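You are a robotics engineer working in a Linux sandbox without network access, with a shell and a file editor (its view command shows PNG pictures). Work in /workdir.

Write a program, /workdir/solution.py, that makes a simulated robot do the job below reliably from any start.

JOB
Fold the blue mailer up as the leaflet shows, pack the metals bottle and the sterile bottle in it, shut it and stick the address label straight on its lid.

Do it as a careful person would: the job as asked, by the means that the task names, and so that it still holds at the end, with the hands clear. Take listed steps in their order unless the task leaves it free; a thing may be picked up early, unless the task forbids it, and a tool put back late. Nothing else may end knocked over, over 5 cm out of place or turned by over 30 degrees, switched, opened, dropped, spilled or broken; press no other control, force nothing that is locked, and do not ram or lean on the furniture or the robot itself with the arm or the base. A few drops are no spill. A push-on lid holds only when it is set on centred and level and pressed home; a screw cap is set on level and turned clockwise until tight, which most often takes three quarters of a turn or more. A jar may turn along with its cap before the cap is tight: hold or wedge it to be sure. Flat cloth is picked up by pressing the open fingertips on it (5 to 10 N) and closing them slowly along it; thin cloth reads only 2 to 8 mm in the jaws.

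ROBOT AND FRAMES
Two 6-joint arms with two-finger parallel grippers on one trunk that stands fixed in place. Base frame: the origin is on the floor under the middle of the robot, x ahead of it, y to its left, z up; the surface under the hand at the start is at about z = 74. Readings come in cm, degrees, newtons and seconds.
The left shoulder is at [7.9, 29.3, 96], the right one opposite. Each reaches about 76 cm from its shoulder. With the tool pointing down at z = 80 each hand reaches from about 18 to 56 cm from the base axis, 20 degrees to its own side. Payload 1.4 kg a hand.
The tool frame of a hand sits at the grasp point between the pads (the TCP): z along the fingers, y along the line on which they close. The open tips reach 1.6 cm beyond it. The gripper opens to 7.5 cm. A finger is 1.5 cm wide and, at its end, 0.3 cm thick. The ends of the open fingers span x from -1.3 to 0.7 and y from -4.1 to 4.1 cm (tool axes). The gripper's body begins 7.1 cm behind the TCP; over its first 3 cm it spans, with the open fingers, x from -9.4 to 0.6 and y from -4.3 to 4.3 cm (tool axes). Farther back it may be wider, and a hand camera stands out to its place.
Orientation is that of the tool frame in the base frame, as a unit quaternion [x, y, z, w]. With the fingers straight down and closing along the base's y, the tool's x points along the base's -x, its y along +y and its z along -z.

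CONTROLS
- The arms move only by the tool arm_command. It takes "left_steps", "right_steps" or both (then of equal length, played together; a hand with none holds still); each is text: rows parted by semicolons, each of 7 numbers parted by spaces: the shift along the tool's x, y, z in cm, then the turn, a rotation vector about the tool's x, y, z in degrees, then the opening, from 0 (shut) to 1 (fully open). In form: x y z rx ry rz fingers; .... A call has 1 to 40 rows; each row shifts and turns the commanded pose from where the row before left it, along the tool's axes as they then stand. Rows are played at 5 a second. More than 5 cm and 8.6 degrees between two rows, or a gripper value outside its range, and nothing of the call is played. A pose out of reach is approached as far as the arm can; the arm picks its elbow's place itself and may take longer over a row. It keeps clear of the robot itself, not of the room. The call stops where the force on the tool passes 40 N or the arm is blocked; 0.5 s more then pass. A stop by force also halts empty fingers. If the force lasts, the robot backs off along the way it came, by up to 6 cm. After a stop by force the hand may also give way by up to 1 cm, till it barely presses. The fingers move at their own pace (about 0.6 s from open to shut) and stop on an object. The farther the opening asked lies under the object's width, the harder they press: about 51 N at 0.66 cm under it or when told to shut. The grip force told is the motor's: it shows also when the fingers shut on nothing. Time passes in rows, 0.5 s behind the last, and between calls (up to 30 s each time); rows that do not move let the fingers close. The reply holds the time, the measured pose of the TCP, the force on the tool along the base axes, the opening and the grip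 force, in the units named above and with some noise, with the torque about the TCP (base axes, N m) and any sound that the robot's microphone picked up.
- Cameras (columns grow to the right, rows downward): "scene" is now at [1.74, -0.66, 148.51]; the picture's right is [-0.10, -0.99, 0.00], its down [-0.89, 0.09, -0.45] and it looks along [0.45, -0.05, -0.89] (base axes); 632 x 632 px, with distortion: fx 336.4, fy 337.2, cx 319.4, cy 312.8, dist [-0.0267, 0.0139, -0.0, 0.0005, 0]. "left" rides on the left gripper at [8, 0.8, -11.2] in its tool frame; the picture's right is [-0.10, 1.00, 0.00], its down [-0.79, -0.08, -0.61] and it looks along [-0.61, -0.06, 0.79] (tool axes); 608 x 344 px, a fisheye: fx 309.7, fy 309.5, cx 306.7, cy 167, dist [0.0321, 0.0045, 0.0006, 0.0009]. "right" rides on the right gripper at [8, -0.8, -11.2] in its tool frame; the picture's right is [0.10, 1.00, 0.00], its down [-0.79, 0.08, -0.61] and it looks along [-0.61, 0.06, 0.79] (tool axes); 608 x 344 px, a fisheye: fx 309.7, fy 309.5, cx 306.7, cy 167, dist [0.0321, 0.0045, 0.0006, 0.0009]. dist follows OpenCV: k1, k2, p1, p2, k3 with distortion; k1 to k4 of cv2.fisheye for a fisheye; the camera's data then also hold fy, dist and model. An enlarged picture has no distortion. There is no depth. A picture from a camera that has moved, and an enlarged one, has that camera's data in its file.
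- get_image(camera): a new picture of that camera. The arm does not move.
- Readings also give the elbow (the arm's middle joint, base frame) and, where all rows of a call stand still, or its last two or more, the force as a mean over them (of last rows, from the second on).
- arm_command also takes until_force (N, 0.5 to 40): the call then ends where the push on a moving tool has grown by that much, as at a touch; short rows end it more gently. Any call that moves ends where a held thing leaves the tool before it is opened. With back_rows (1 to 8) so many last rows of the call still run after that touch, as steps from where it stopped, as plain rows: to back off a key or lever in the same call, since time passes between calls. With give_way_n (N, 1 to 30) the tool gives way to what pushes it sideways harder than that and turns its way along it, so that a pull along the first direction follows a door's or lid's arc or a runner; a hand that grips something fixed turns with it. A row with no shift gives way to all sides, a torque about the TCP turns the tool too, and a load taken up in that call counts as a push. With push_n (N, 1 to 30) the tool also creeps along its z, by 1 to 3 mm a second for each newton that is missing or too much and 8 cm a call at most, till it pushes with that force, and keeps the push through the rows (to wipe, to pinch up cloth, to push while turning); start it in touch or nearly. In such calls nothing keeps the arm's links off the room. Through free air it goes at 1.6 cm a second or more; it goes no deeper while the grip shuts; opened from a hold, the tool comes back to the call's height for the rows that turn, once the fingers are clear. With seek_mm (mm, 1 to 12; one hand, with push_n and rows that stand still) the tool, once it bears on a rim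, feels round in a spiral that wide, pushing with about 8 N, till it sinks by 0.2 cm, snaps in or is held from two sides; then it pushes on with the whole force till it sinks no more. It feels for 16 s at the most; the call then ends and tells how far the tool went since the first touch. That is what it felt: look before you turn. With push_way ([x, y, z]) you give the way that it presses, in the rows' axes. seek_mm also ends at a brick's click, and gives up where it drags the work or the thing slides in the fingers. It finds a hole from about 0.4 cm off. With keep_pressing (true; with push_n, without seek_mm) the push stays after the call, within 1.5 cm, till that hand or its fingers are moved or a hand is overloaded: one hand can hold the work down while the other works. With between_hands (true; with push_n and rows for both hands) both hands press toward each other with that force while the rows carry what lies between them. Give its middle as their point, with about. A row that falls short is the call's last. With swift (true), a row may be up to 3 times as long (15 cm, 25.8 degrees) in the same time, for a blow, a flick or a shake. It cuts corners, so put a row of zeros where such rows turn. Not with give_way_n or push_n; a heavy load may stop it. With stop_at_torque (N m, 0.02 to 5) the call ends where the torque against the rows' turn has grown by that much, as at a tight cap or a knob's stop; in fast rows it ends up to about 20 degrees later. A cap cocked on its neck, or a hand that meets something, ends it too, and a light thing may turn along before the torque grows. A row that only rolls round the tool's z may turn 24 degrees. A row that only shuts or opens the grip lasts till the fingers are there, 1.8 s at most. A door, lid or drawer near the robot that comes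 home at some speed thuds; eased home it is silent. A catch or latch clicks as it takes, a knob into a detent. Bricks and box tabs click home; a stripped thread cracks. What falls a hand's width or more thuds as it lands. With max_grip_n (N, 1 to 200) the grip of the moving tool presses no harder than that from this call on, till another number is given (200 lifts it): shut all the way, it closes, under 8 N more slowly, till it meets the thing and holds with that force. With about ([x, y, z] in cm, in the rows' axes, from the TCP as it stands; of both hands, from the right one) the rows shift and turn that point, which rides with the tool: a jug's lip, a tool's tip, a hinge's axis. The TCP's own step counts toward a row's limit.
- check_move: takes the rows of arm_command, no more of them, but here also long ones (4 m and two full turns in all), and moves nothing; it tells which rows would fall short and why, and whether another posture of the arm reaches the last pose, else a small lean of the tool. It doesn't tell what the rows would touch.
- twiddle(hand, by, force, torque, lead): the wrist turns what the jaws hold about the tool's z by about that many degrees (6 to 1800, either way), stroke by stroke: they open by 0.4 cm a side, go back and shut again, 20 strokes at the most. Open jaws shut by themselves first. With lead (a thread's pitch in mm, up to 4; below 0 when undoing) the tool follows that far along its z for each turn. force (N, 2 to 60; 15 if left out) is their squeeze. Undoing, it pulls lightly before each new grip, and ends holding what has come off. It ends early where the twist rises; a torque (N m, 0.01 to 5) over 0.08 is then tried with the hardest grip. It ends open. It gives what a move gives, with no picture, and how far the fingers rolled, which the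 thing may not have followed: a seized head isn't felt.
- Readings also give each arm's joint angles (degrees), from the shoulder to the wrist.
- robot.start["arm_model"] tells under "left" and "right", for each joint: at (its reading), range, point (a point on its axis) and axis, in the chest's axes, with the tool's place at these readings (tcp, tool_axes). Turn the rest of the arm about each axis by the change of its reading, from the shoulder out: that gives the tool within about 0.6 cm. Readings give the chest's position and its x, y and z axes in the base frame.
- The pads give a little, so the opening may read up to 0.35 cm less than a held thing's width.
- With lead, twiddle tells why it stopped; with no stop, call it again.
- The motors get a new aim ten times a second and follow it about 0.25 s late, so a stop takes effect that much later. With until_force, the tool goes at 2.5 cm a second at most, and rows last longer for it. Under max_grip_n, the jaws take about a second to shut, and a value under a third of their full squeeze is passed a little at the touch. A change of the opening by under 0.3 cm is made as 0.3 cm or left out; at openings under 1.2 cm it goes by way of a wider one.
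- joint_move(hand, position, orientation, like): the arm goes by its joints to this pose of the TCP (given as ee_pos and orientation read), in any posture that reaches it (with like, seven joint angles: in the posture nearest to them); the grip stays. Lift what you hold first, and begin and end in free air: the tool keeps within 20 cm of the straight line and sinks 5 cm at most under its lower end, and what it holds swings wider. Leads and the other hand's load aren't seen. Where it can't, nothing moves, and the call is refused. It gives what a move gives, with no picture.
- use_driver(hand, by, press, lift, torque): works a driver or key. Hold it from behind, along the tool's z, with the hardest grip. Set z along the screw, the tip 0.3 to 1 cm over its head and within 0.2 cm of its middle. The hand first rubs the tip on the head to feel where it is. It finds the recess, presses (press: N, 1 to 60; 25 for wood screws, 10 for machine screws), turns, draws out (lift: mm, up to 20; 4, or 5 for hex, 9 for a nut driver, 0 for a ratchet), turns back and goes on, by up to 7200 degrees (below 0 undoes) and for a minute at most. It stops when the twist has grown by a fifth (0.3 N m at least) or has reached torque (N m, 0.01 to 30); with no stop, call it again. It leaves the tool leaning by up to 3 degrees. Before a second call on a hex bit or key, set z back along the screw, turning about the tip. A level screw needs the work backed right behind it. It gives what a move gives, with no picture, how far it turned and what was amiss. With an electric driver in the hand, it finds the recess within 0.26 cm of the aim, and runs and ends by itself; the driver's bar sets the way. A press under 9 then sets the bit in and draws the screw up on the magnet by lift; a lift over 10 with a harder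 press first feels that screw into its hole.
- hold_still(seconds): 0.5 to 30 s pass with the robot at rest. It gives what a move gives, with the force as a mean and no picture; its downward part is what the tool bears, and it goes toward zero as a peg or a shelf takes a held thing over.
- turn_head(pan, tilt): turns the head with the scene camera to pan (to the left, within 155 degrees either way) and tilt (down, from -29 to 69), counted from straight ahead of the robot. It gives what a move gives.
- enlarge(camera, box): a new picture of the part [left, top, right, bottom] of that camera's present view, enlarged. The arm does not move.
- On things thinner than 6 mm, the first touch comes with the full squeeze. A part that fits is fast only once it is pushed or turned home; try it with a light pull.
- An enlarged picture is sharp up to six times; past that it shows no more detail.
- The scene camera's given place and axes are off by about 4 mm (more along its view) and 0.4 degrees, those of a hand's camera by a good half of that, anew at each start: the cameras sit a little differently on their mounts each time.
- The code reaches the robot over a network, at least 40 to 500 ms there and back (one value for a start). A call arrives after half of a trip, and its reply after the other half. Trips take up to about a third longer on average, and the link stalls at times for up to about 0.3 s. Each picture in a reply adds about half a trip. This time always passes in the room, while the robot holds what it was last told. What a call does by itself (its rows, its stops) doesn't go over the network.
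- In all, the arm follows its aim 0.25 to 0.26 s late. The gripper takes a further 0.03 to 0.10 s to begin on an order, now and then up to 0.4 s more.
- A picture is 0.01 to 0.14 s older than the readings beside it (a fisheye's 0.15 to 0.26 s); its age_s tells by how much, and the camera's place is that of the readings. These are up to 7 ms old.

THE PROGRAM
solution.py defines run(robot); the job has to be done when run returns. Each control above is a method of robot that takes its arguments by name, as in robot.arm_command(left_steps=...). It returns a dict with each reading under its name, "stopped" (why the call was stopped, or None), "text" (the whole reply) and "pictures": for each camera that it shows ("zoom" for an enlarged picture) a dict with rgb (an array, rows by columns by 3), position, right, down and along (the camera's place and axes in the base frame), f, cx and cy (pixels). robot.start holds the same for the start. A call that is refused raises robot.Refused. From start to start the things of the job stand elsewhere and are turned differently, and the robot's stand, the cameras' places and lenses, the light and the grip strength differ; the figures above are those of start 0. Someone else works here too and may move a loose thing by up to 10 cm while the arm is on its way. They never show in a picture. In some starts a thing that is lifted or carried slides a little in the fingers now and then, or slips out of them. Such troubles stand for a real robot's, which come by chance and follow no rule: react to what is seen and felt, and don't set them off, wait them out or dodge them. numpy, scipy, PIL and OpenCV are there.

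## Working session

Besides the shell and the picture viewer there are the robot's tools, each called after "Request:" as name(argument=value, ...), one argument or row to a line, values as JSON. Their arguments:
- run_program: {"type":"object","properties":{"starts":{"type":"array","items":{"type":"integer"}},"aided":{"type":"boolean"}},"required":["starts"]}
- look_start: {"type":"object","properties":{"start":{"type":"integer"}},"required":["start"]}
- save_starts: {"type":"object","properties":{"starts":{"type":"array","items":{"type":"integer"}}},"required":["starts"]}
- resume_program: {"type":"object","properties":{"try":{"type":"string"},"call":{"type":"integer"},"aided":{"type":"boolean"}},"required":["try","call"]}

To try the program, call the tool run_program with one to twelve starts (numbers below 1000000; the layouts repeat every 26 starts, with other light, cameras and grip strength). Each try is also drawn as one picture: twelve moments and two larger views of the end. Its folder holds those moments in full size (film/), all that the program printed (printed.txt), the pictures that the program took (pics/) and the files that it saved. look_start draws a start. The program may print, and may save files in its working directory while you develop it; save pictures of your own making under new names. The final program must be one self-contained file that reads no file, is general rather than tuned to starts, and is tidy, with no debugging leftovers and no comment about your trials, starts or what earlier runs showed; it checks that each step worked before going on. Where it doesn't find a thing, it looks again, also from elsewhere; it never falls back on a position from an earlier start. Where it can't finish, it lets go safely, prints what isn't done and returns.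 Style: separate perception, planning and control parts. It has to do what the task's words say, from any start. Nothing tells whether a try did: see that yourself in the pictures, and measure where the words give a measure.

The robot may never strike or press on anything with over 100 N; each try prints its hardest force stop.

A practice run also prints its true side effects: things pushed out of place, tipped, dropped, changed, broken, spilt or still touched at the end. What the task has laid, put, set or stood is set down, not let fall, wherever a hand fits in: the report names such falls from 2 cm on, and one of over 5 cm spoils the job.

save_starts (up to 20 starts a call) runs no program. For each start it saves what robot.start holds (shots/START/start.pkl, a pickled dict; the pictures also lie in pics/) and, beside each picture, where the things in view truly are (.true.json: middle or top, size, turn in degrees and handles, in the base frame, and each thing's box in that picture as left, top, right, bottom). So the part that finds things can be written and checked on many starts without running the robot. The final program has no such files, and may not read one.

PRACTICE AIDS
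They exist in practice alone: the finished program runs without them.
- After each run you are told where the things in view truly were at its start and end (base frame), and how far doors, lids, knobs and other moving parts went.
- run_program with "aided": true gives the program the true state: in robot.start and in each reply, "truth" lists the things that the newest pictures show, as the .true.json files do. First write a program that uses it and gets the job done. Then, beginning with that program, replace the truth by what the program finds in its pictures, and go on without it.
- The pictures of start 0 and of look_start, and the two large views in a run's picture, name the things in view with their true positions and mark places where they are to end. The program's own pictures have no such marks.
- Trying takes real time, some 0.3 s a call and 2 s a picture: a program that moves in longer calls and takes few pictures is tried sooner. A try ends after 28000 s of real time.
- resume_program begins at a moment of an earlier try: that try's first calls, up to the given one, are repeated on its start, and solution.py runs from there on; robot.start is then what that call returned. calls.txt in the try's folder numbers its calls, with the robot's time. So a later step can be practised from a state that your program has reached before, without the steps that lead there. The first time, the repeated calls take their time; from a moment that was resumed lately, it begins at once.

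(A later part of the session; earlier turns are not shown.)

```bash
cd /workdir && wc -l p/*.py dev.py devtools.py && cat p/50_job.py
```

```text
   393 p/10_geometry.py
   465 p/20_perception.py
   745 p/30_planning.py
   247 p/40_control.py
    54 p/45_scene.py
   265 p/48_hands.py
   349 p/50_job.py
   127 dev.py
    24 devtools.py
  2669 total


# ======================================================================================================
# The job
# ======================================================================================================

BOTTLES = tuple(CAP_CHANNEL)
HEAD_TILT = 62


def both(parts, value):
    return {f'{hand} {part}': value for hand in HANDS for part in parts}


LID_RANGES = {'lid': (-18, 42), 'tuck': (-18, 110)} | both(['wing'], (-30, 110))


class Job:
    """The steps in their order. Each is checked with the cameras, and tried again if it didn't work."""

    def __init__(self, body):
        self.body, self.scene = body, Scene(body)
        self.hands, self.bench = Hands(body, self.scene), self.scene.bench
        self.chains = {hand: arm.chain for hand, arm in body.arms.items()}

    @property
    def mailer(self):
        return self.scene.mailer

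    @property
    def angles(self):
        return self.scene.mailer.angles

    def expect(self, angles):
        self.scene.mailer = self.mailer.folded(angles)

    def steps(self):
        return {'finding the things': self.survey,
                'laying the blank square': self.lay_out,
                'checking the arms against the blank': self.calibrate,
                'raising the front and back walls': self.raise_walls,
                'turning the ears in': self.fold_ears,
                'rolling the side walls': self.roll_sides,
                'folding the wings and the tuck flap': self.fold_lid_flaps,
                'packing the bottles': self.pack,
                'shutting the lid': self.shut,
                'sticking the label on': self.stick_label}

    def run(self):
        left = self.steps()
        try:
            for name, step in self.steps().items():
                step()
                del left[name]
        except Trouble as trouble:
            print(f'Stopped because {trouble}. Not done: {", ".join(left)}.')
            self.hands.withdraw()
        with contextlib.suppress(Trouble):
            self.hands.park()

    # ---- What the steps share ----

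    def insist(self, fault, work, look, done, passable=None, tries=4):
        """Works and looks till the work is done; after the last try a passable result will do."""
        for _ in range(tries):
            if done():
                return
            try:
                work()
            except Trouble:
                self.hands.withdraw()
            look()
        if not (passable or done)():
            raise Trouble(fault)

    def look(self, ranges=None, guesses=({},)):
        self.hands.rest()
        if self.scene.look(ranges, guesses) < 0.85:
            self.hands.park()
            self.scene.mailer = self.scene.finder(self.body.overview()).search(self.mailer, 25, 60)
            if self.scene.look(ranges, guesses) < 0.7:
                raise Trouble('the mailer does not look as it should')

    def find(self, *names):
        """Looks for things; for those that aren't seen at once, again with the head turned and the arms elsewhere."""
        for out, pan in ((0, 0), (10, 14), (10, -14)):
            self.hands.park(out)
            view = self.body.turn_head(pan, HEAD_TILT)
            names = [name for name in names if not self.scene.find(view, name)]
            if not names:
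                break
        if pan:
            self.body.turn_head(0, HEAD_TILT)
        if names:
            raise Trouble(f'the {names[0]} is not to be seen')

    def hand_for(self, thing):
        return 'left' if thing.origin[1] > self.mailer.origin[1] else 'right'

    def set_aside(self, name, card):
        bottle, others = self.bench.bottles[name], self.bench.balls(name)
        balls = np.vstack([others, card_balls(self.mailer, 0.6)])
        hand = self.hand_for(bottle)
        plan = plan_carry(self.chains[hand], hand, bottle, spots_aside(hand, bottle, self.bench, others, card), ASIDE_LEANS, balls)
        if not plan:
            raise Trouble(f'the {name} is out of reach')
        self.hands.carry(name, plan)

    def clear_away(self, path, needs):
        """Sets aside the bottles that are in the way of the mailer on a path, or of the hands' aims."""
        card = np.vstack([pose.cloud()[::3] for pose in path])
        for name in [name for name, bottle in self.bench.bottles.items() if not is_inside(self.mailer, bottle)]:
            self.insist(f'the {name} is in the way', lambda: self.set_aside(name, card), lambda: self.find(name),
                        lambda: not in_the_way(self.chains, self.bench.bottles[name], card, needs), lambda: True, tries=2)

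    def make_room(self, needs, hands=HANDS, from_edge=6.0):
        """Moves the mailer and the bottles as a step needs it, and gives the hand that suits the step best.

        Needs gives the aims of the step for a mailer and a leading hand.
        """
        start = self.mailer
        square = start.moved(*start.origin[:2], FACING) if abs(wrap(start.yaw - FACING)) > 10 else start
        places = {hand: best_place(self.chains, square, self.bench, needs(square, hand), from_edge) for hand in hands}
        hand = min(hands, key=lambda each: places[each][1])
        goal = places[hand][0]
        path = straight_path(start, goal.world(MIDDLE), wrap(goal.yaw - start.yaw))
        self.clear_away(path, needs(goal, hand))
        if np.abs(goal.pose - start.pose).max() > 1:
            self.hands.slide(sliding_stroke(path), path, 10)
            self.look()
        return hand

    # ---- Getting ready ----

    def survey(self):
        self.hands.park()
        self.scene.survey_bench(self.body.turn_head(0, HEAD_TILT))
        self.find('mailer', 'label', *BOTTLES)

    def lay_out(self):
        """Turns the blank's front wall to the robot, which takes a fingertip of each hand."""
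        goal = best_place(self.chains, Mailer(40, 4, FACING), self.bench, {}, FRONT_ON_TABLE)[0]

        def work():
            slip = np.clip(0.4 * wrap(FACING - self.mailer.yaw), -12, 12)
            path = turning_path(self.mailer, goal.moved(*goal.origin[:2], FACING + slip), self.bench)
            stroke = turning_stroke(self.chains, path, self.bench)
            self.clear_away(path, stroke)
            self.hands.slide(stroke, path, 9)

        def within(turn, shift):
            return lambda: abs(wrap(self.mailer.yaw - FACING)) < turn and np.linalg.norm(self.mailer.origin - goal.origin) < shift

        self.insist('the blank does not turn', work, self.look, within(7, 5), within(20, 12), tries=10)

    def calibrate(self):
        """Finds the head camera's error, and each arm's from its camera's pictures of the flat blank."""
        self.hands.park()
        self.scene.look()
        self.scene.calibrate_head()
        for hand in HANDS:
            misfits = []
            self.insist(f'the {hand} camera does not find the blank', lambda: misfits.append(self.hands.calibrate(hand)),
                        lambda: (self.hands.park(), self.scene.look()), lambda: min(misfits, default=9) < 1.0,
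                        lambda: bool(misfits), tries=3)

    # ---- Folding ----

    def prise(self, flap, creases, hands, tops, enough, least, from_edge=6.0):
        """Lifts a flat flap till its creases keep so much of a bend that a finger gets under it."""
        tops = itertools.chain(tops, itertools.repeat(tops[-1]))

        def work():
            top = next(tops)
            hand = self.make_room(lambda mailer, each: Prising(mailer, each, flap).needs(top), hands, from_edge)
            self.hands.prise(Prising(self.mailer, hand, flap), top)

        def lifted(angle):
            return lambda: sum(self.angles[name] for name in creases) >= angle

        self.insist(f'the {creases[0]} flap does not come up', work, lambda: self.look(dict.fromkeys(creases, (0, 36))),
                    lifted(enough), lifted(least), tries=6)

    def fold_wall(self, fold, enough, least, ear_angle=None):
        """Pushes the front or the back wall round; past upright its ears meet the side flaps and bend outward."""
        name, ears = fold.panel, [f'{fold.panel} ear']

        def work():
            hand = self.make_room(fold.needs)
            other, excess = OTHER[hand], 0.0
            if name == 'front' and self.angles[name] < 30:
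                excess = self.hands.touch_off(hand, self.mailer.aim((SIDE[hand] * 5.5, -2, 0), attitude(hand, *fold.keys[0][3:]), 0), CARD)
                self.hands.rest([hand])
            self.hands.pin({other: fold.pin(self.mailer, other)}, fold.force, OPEN_APPROACH)
            self.hands.push_round(fold, hand, excess)
            self.expect({name: max(rest_after(fold.keys[-1][0]), self.angles[name])} | (both(ears, ear_angle) if ear_angle else {}))
            self.hands.rest([hand])
            self.hands.unpin([other], OPEN_APPROACH)

        ranges = {name: (0, 110)} | both(ears, (-60, 30)) | ({'lid': (-18, 30)} | both(['wing'], (-18, 42)) if name == 'back' else {})
        self.insist(f'the {name} wall does not stay up', work, lambda: self.look(ranges),
                    lambda: self.angles[name] >= enough, lambda: self.angles[name] >= least)

    def raise_walls(self):
        self.prise('front', ['front'], HANDS, (25, 37), 13, 9, FRONT_ON_TABLE)
        if self.angles['back'] + self.angles['base'] < 14:
            hand = self.make_room(lambda mailer, each: {each: Prising(mailer, each, 'back ear').needs(34)[each]
                                                        + Prising(mailer, each, 'back').needs(49)[each]})
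            self.prise('back ear', [f'{hand} back ear'], [hand], (36, 42), 9, 6)
            self.prise('back', ['back', 'base'], [hand], (49,), 14, 10)
        self.fold_wall(BACK_UP, 38, 30)
        self.fold_wall(FRONT_OVER, 83, 76, -36)
        self.fold_wall(BACK_OVER, 83, 76, -25)

    def fold_ears(self):
        for hand in HANDS:
            self.fold_ears_of(hand)

    def fold_ears_of(self, hand):
        other, ears = OTHER[hand], {fold.name(hand): fold for fold in (BACK_EAR, FRONT_EAR)}

        def below(angle):
            return [name for name in ears if self.angles[name] < angle]

        def needs(mailer, _):
            return {hand: [aim for name in below(72) for aim in ears[name].needs(mailer, hand)[hand]], other: [base_pin(mailer, other)]}

        def work():
            self.make_room(needs, [hand])
            self.hands.pin({other: base_pin(self.mailer, other)}, 24)
            for name in below(72):
                self.hands.push_round(ears[name], hand)
                self.expect({name: 82})
            self.hands.unpin([other])

        ranges = dict.fromkeys(ears, (-30, 102)) | dict.fromkeys(('front', 'back'), (70, 100))
        self.insist(f'the {hand} ears do not stay in', work, lambda: self.look(ranges), lambda: not below(72), lambda: not below(55))

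    def roll_sides(self):
        for hand in HANDS:
            self.roll_side(hand)

    def roll_side(self, hand):
        other, creases = OTHER[hand], [f'{hand} {part}' for part in ('inner', 'top', 'outer')]
        locked, sprung, flat = (dict(zip(creases, angles)) for angles in ((87, 92, 90), (45, 40, 45), (10, 5, 0)))
        ears = {f'{hand} front ear': 90, f'{hand} back ear': 90}

        def work():
            self.prise('inner', creases[:2], [hand], (32,), 8, 6)
            self.make_room(lambda mailer, _: SideWall(mailer, hand).needs(), [hand])
            wall = SideWall(self.mailer, hand)
            self.hands.pin({other: base_pin(self.mailer, other)}, 24)
            if self.angles[f'{other} outer'] < 78:
                self.hands.set_upright(hand)
            self.hands.raise_side(wall)
            self.expect(dict(zip(creases, (65, 70, 90))))
            self.hands.unpin([other])
            self.hands.lock_side(wall)

        def done():
            return self.angles[creases[2]] > 78 and sum(self.angles[name] for name in creases) > 245

        self.insist(f'the {hand} wall does not lock', work,
                    lambda: self.look({creases[2]: (0, 96)}, [locked | ears, sprung, flat]), done)

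    def fold_lid_flaps(self):
        wings = {hand: f'{hand} wing' for hand in HANDS}

        def work():
            hand = self.make_room(lid_flap_needs)
            other, hands = OTHER[hand], self.hands
            flat = self.angles[wings[other]] < 30
            if flat:
                hands.hold_lid(other)
            else:
                hands.pin({hand: base_pin(self.mailer, hand, 2, 0)}, 20)
                hands.pinch_wing(other)
                hands.unpin([hand])
            if self.angles['tuck'] < 50:
                hands.push_round(TUCK, hand)
                self.expect({'tuck': 60})
            hands.pinch_wing(hand)
            if flat:
                hands.let_go_of_lid(other)
                hands.pinch_wing(other)
            for each in (other, hand):
                hands.let_go_of_wing(each)
            self.expect(both(['wing'], 95))

        def folded(wing, tuck):
            return lambda: min(self.angles[name] for name in wings.values()) >= wing and self.angles['tuck'] >= tuck

        self.insist("the lid's flaps do not stay in", work, lambda: self.look(LID_RANGES), folded(85, 50), folded(75, 35), tries=3)

    # ---- Packing, shutting and labelling ----

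    def pack(self):
        self.find(*BOTTLES)
        hands = {self.hand_for(bottle) for bottle in self.bench.bottles.values()}

        def needs(mailer, hand):
            return {each: aims + packing_needs(mailer, each) * (each in hands) for each, aims in Shutting(mailer, hand).needs().items()}

        self.make_room(needs)
        for name in sorted(BOTTLES, key=lambda name: np.linalg.norm(self.bench.bottles[name].origin - self.mailer.origin)):
            self.insist(f'the {name} is not in the mailer', lambda: self.pack_bottle(name), lambda: (self.find(*BOTTLES), self.scene.look()),
                        lambda: is_inside(self.mailer, self.bench.bottles[name]), tries=5)

    def pack_bottle(self, name):
        bottle, others = self.bench.bottles[name], self.bench.loose(name)
        hand = self.hand_for(bottle)
        slot = max((-SIDE[hand] * SLOT, SIDE[hand] * SLOT), key=lambda u: min(6, distance([self.mailer.world((u, 0, 1.5))], others)))
        plan = plan_carry(self.chains[hand], hand, bottle, spots_inside(self.mailer, hand, slot), PACKING_LEANS,
                          np.vstack([self.bench.balls(name), card_balls(self.mailer, 0.6)]))
        if plan:
            self.hands.carry(name, plan)
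        else:
            self.set_aside(name, self.mailer.cloud())

    def shut(self):
        shut = {'lid': 90, 'tuck': 90, 'back': 90} | both(['wing'], 92)

        def work():
            hand = self.make_room(lambda mailer, each: Shutting(mailer, each).needs())
            self.hands.shut(Shutting(self.mailer, hand))
            self.expect(shut)

        def look():
            self.look({'lid': (0, 92)}, [shut, shut | {'lid': 45, 'tuck': 65}])
            if self.angles['lid'] < 80:
                self.look(LID_RANGES | {'lid': (-18, 80)})

        self.insist('the lid does not stay shut', work, look, lambda: self.angles['lid'] >= 85)

    def stick_label(self):
        self.find('label')
        hand = self.hand_for(self.bench.feeder)
        taking = label_grip(self.chains[hand], hand, self.bench.feeder)
        laying = LabelGrip(hand, taking.heading, 22)
        self.make_room(lambda mailer, _: laying_needs(mailer, laying), [hand])
        self.hands.take_label(taking)
        self.hands.travel(hand, laying.laying(self.mailer)[0])
        self.hands.lay_label(laying, self.mailer)
        self.hands.rest([hand])
        self.hands.rub_label(OTHER[hand])


def run(robot):
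    Job(Body(robot)).run()
```

```bash
cd /workdir && cat p/48_hands.py
```

```text
class Hands:
    """The moves that the job is made of. Each begins and ends in free air, unless it takes hold of something."""

    def __init__(self, body, scene):
        self.body, self.scene, self.arms = body, scene, body.arms

    # ---- Free air ----

    def travel(self, hand, aim, carrying=None, grip=Body.FULL_GRIP):
        """A move round whatever is in the way; carrying names a bottle that is in the hand."""
        arm, other = self.arms[hand], self.arms[OTHER[hand]]
        balls = np.vstack([card_balls(self.scene.mailer, 0.6), self.scene.bench.balls(carrying)])
        aim = within_reach(arm.chain, aim.with_gap(arm.aim.gap) if aim.gap is None else aim)
        route, _ = Surroundings(arm.chain, hand, other.chain, other.aim, balls).route(arm.aim.but(), aim, 4.5 if carrying else 2.5)
        self.body.move({hand: route}, speed=2 if carrying else 3.5, turn=5 if carrying else 7.5, grip=grip, free=not carrying)

    def go(self, aims):
        for hand, aim in aims.items():
            if np.linalg.norm(self.arms[hand].aim.tip - aim.tip) > 3:
                self.travel(hand, aim)

    def rest(self, hands=HANDS):
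        self.go({hand: rest_aim(hand, self.scene.mailer) for hand in hands})

    def park(self, out=0.0):
        self.go({hand: park_aim(hand, out) for hand in HANDS})

    def withdraw(self):
        """Lets go and backs off along the fingers, after a move that went wrong."""
        for hand, arm in self.arms.items():
            if arm.aim.tip[2] < TABLE + 16:
                aim = arm.actual.but(gap=min(JAW, arm.gap + 1.5))
                with contextlib.suppress(Trouble):
                    self.body.move({hand: aim}, rows=4)
                    self.body.move({hand: aim.but(3 * Z - 4 * aim.axes[:, 2])}, speed=1)

    def calibrate(self, hand):
        """Learns an arm's errors from its camera's pictures of the flat blank; gives their misfit in pixels."""
        arm, blank, sightings = self.arms[hand], self.scene.mailer, []
        for aim in sighting_aims(arm.chain, hand, blank, self.scene.bench.balls()):
            self.travel(hand, aim)
            sighting = Sighting(self.body.hand_view(hand), arm)
            if sighting.match(blank, arm.errors):
                sightings.append(sighting)
        self.scene.check_unmoved()
        if len(sightings) < 5:
            raise Trouble('too few pictures show the blank')
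        errors, misfits = fit_arm(blank, sightings)
        arm.believe(errors)
        return np.mean(misfits)

    # ---- Pressing and sliding ----

    def press(self, aims, force):
        """Stands fingertips, which are just over their aims, on the card and keeps them pressing."""
        force = min(force, *(self.arms[hand].chain.most_press(aim) for hand, aim in aims.items()))
        self.body.move({hand: [aim, aim.but(push=-force * Z)] for hand, aim in aims.items()}, speed=0.5)
        for _ in range(2):
            self.body.move({hand: self.arms[hand].actual.but(gap=aim.gap, push=-force * Z) for hand, aim in aims.items()}, rows=2)

    def pin(self, aims, force, approach=PIN_APPROACH):
        """Holds the mailer down at each hand's aim; approach gives the shifts that lead there."""
        ways = {hand: shifted(self.scene.mailer, hand, aim, approach) for hand, aim in aims.items()}
        for hand, way in ways.items():
            self.travel(hand, way[0])
        self.scene.check_unmoved()
        self.body.move({hand: way[1:] for hand, way in ways.items()}, free=True)
        self.press(aims, force)
        self.scene.mailer = self.scene.mailer.resting_on('base')

    def unpin(self, hands, approach=PIN_APPROACH):
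        here = {hand: self.arms[hand].actual.but(gap=self.arms[hand].aim.gap) for hand in hands}
        self.body.move({hand: shifted(self.scene.mailer, hand, here[hand], [(0, 0, 0), *approach[::-1]]) for hand in hands})

    def slide(self, stroke, path, force):
        """Drags the mailer along a path, as far as the stroke goes, with fingertips that press on it."""
        self.pin({hand: aims[0] for hand, aims in stroke.items()}, force)
        lifts = {hand: (self.arms[hand].aim.tip - aims[0].tip) * Z for hand, aims in stroke.items()}
        self.body.move({hand: dragging([aim.but(lifts[hand]) for aim in aims], force) for hand, aims in stroke.items()}, rows=3)
        self.scene.mailer = path[min(map(len, stroke.values())) - 1].resting_on('base')
        self.unpin(stroke)

    def touch_off(self, hand, aim, height=0.0):
        """How much too high the fingertips are read, as felt on a surface of that height under an aim."""
        low = aim.but(Z * (TABLE + height + standoff(aim.axes, Z) - aim.tip[2]))
        self.travel(hand, low.but(6 * Z))
        self.body.move({hand: low.but(1.2 * Z)}, free=True)
        self.body.move({hand: [low, low.but(-0.4 * Z, push=-3 * Z)]}, speed=0.4)
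        excess = self.arms[hand].actual.tip[2] - low.tip[2]
        self.body.move({hand: low.but((excess + 1) * Z)}, speed=0.4)
        return excess

    # ---- Folding ----

    def prise(self, plan, top):
        """Lifts the edge of a flat flap by tilting the hand so far."""
        hand, move, press = plan.hand, self.body.move, plan.press
        snug, rest = plan.span - 0.9, 0.45 * top
        self.travel(hand, plan.aim(-1, 0.6, 8))
        self.scene.check_unmoved()
        move({hand: plan.aim(-1, 0.6, 1)}, free=True)
        move({hand: [plan.aim(-1, 0.6), plan.aim(-1, 0.6, 0, 8, None, 0.4)]}, speed=0.3)
        pinching = ([plan.aim(-1, 0, 0, 8, snug, 0.4)] * 3
                    + [plan.aim(-1, 0, 0, force, snug, 3 / force) for force in np.linspace(8, press, 4)])
        tilting = ([plan.aim(-1, -0.3, 0, press, plan.shut, 3 / press)] * 2
                   + [plan.aim(tilt, -0.3, 0, press, plan.shut, max(0, 0.1 - tilt / 20)) for tilt in range(1, top + 1, 3)])
        easing = ([plan.aim(tilt, -0.3, 0, press, plan.shut, 0) for tilt in np.arange(top - 2, rest, -3)]
                  + [plan.aim(rest, -0.3, 0, press / 2, plan.shut, 0)])
        move({hand: pinching}, rows=1, grip=plan.grip)
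        with contextlib.suppress(Stopped):
            move({hand: tilting}, rows=1, grip=plan.grip)
        move({hand: easing}, rows=1, grip=plan.grip)
        wide = min(JAW, self.arms[hand].gap + 1.4)
        move({hand: plan.aim(rest, -0.3, 0, 0, wide)}, rows=4)
        move({hand: [plan.aim(rest, -0.3, 2, 0, wide), plan.aim(10, 0, 8, 0, wide)]})

    def push_round(self, fold, hand, excess=0.0):
        """Pushes a panel round its crease; the mailer has to be held."""
        mailer = self.scene.mailer
        before, forth, back, after = fold.in_reach(self.arms[hand].chain, mailer, hand).aims(mailer, hand)
        self.travel(hand, before[0])
        self.body.move({hand: [aim.but(excess * Z) for aim in before[1:]]}, free=True)
        self.body.follow(hand, [aim.but(excess * Z, push=aim.push) for aim in forth], lead=fold.lead, speed=fold.speed)
        self.body.move({hand: back + after}, speed=1.3)

    def set_upright(self, hand):
        """Pushes the front and back walls, which give way as their ears are turned in, upright; the mailer has to be held."""
        for name in ('back', 'front'):
            before, pushing = uprighting(self.scene.mailer, hand, name)
            self.travel(hand, before[0])
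            self.body.move({hand: before[1:]}, free=True)
            self.body.move({hand: pushing[:4]}, rows=3)
            self.body.move({hand: pushing[4:]}, speed=1.3)
            self.scene.mailer = self.scene.mailer.folded({name: 90})

    def raise_side(self, wall):
        """Curls a side wall up and pinches it double; the hand stays astride it, and the mailer has to be held."""
        hand, move, curl, double = wall.hand, self.body.move, wall.curl(), wall.double()
        outside = curl[0].but(wall.mailer.way(2 * wall.side, 0, 0))
        excess = self.touch_off(hand, outside)
        move({hand: outside.but(excess * Z)}, speed=0.4)
        self.body.follow(hand, [aim.but(excess * Z, push=aim.push) for aim in curl], lead=4, speed=1.2)
        move({hand: double[0]}, rows=8)
        move({hand: double[1:]}, speed=0.65, grip=10)
        move({hand: double[-1].with_gap(0)}, rows=5, grip=7)
        if self.arms[hand].gap > 1.8:
            move({hand: [aim.but() for aim in double[-3:0:-1]]}, speed=1)
            raise Trouble('the side wall does not fold double')
        move({hand: wall.mount()}, speed=0.6)

    def lock_side(self, wall):
        """Brings the inner wall of a raised side home and presses its tabs in; gives the number of clicks."""
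        hand, other, move, pinch = wall.hand, OTHER[wall.hand], self.body.move, wall.pinch()
        on_top = self.arms[hand].actual.but(gap=self.arms[hand].aim.gap)
        self.travel(other, pinch[0].but(wall.mailer.way(0, -1, 2)))
        move({other: pinch[:4]}, speed=0.7)
        move({hand: shifted(wall.mailer, hand, on_top, [(0.3, 0, 0.6)])}, rows=3)
        move({other: pinch[4:]}, speed=0.5, grip=9)
        move({other: pinch[-1].with_gap(0)}, rows=4, grip=9)
        clicks, home = 0, self.arms[other].gap < 1.4
        for force in (12, 20, 26, 31):
            if home and clicks < 2:
                move({hand: on_top.but(push=-force * Z)}, rows=4)
                clicks += self.body.heard('click')
        move({hand: on_top.but(push=-6 * Z), other: pinch[-1].with_gap(3.6)}, rows=5)
        move({other: self.arms[other].aim.but(-9 * pinch[-1].axes[:, 2])})
        move({hand: shifted(wall.mailer, hand, on_top, [(0, 0, 0.3), (1, 0, 1.5), (7, 0, 5)])})
        return clicks

    def hold_lid(self, hand):
        """Takes the standing lid between the jaws, reaching over a wing that is still flat."""
        mailer = self.scene.mailer
        self.travel(hand, astride_lid(mailer, hand, 8, 3, 6))
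        self.scene.check_unmoved()
        self.body.move({hand: astride_lid(mailer, hand, -2.2, 3, 6)}, free=True)
        self.body.move({hand: astride_lid(mailer, hand, -2.2, 0, 0)}, rows=6)

    def let_go_of_lid(self, hand):
        self.body.move({hand: astride_lid(self.scene.mailer, hand, -2.2, 3, 6)}, rows=5)
        self.body.move({hand: astride_lid(self.scene.mailer, hand, 8, 3, 6)})

    def pinch_wing(self, hand):
        """Takes a wing round its crease and holds it to the lid; the mailer has to be held till then."""
        mailer = self.scene.mailer
        aims = wing_wrap(mailer, hand)
        self.travel(hand, shifted(mailer, hand, aims[0], [(6, 1, 1)])[0])
        self.body.move({hand: aims[0]}, free=True)
        self.body.follow(hand, aims, lead=4, speed=1.2)
        self.body.move({hand: astride_lid(mailer, hand, -2.2, 0.7, 0.8, 5)}, rows=6)

    def let_go_of_wing(self, hand):
        aims = [aim.but(push=aim.push / 2) for aim in wing_wrap(self.scene.mailer, hand)[:-7:-1]]
        self.body.move({hand: aims[0]}, rows=5)
        self.body.move({hand: aims + shifted(self.scene.mailer, hand, aims[-1], [(8, 0, 2)])}, speed=1.2)

    def shut(self, plan):
        hand, other, leading, pressing = plan.hand, OTHER[plan.hand], plan.leading(), plan.pressing()
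        self.pin({other: backstop(plan.mailer, other)}, 16, BACKSTOP_APPROACH)
        self.travel(hand, leading[0].but(4 * Z))
        self.body.move({hand: leading[0]}, free=True)
        self.body.follow(hand, leading, lead=2, speed=1)
        for aim in pressing:
            self.body.move({hand: aim}, speed=0.5)
        self.body.move({hand: [pressing[-1].but(), pressing[-1].but(6 * Z)]}, speed=0.5)
        self.unpin([other], BACKSTOP_APPROACH)

    # ---- Bottles ----

    BOTTLE_GRIP = 18

    def carry(self, name, plan):
        """Takes a bottle where the hand's camera sees it, and sets it down at the plan's goal."""
        hand, move, bottles = plan.hand, self.body.move, self.scene.bench.bottles
        self.travel(hand, plan.taking(bottles[name])[0])
        seen = fit_bottle(self.body.hand_view(hand), name, bottles[name], 3, 20)
        if not seen:
            raise Trouble(f'the {name} is no longer where it was')
        _, over, down = plan.taking(seen)
        move({hand: [over, down]}, speed=1)
        move({hand: down.with_gap(0)}, rows=7, grip=self.BOTTLE_GRIP)
        if not BOTTLE - 0.6 < self.arms[hand].gap < BOTTLE + 0.5:
            raise Trouble(f'the {name} was not gripped')
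        setting = plan.setting()
        move({hand: down.but(4.3 * Z, gap=0)}, speed=1, grip=self.BOTTLE_GRIP)
        self.travel(hand, setting[0], name, self.BOTTLE_GRIP)
        move({hand: setting[1:-1]}, speed=1.2, grip=self.BOTTLE_GRIP)
        move({hand: setting[-1].but(push=-2 * Z)}, speed=0.4, grip=self.BOTTLE_GRIP)
        bottles[name] = plan.goal
        loose = self.arms[hand].actual.but(0.1 * Z, gap=BOTTLE + 1.2)
        move({hand: loose}, rows=4)
        move({hand: [loose.but(-5 * loose.axes[:, 2]), loose.but(Z - 11 * loose.axes[:, 2])]}, speed=1.2)

    # ---- Label ----

    def take_label(self, grip):
        hand, move, bench = grip.hand, self.body.move, self.scene.bench
        self.travel(hand, grip.taking(bench.feeder)[0].but(4 * Z))
        seen = fit_label(self.body.hand_view(hand), bench.feeder, FEEDER_TOP, turn=10)
        if not seen:
            raise Trouble('the label is no longer where it was')
        before, under, closing, held = grip.taking(seen)
        move({hand: before}, free=True)
        move({hand: under}, speed=0.6)
        move({hand: [closing, held]}, rows=5)
        move({hand: grip.peeling(seen)}, speed=0.5)

    def lay_label(self, grip, mailer):
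        """Lays the held label on the lid; the other hand holds it there while the fingers come off its glue."""
        hand, other, move, laying = grip.hand, OTHER[grip.hand], self.body.move, grip.laying(mailer)
        move({hand: laying[:2]}, speed=0.6)
        move({hand: laying[2:]}, speed=0.4)
        self.pin({other: on_label(mailer, other, 1.6)}, 14, LABEL_APPROACH)
        loose = grip.at(mailer, (LABEL_PLACE, -2.6, LID_TOP + 0.5), 2.2)
        move({hand: loose}, rows=6)
        move({hand: loose.but(mailer.way(0, -5, 0))}, speed=0.3)
        move({hand: loose.but(mailer.way(0, -5, 6))})

    def rub_label(self, hand):
        """Presses the label on, place by place, with a hand that already stands on it."""
        for v in (3.2, 0, -1.6, -3.2):
            here, aim = self.arms[hand].aim, on_label(self.scene.mailer, hand, v)
            self.body.move({hand: [here.but(), here.but(1.8 * Z), aim.but(1.8 * Z), aim] + [aim.but(push=-8 * Z)] * 2}, speed=0.6)
        self.unpin([hand], LABEL_APPROACH)
```

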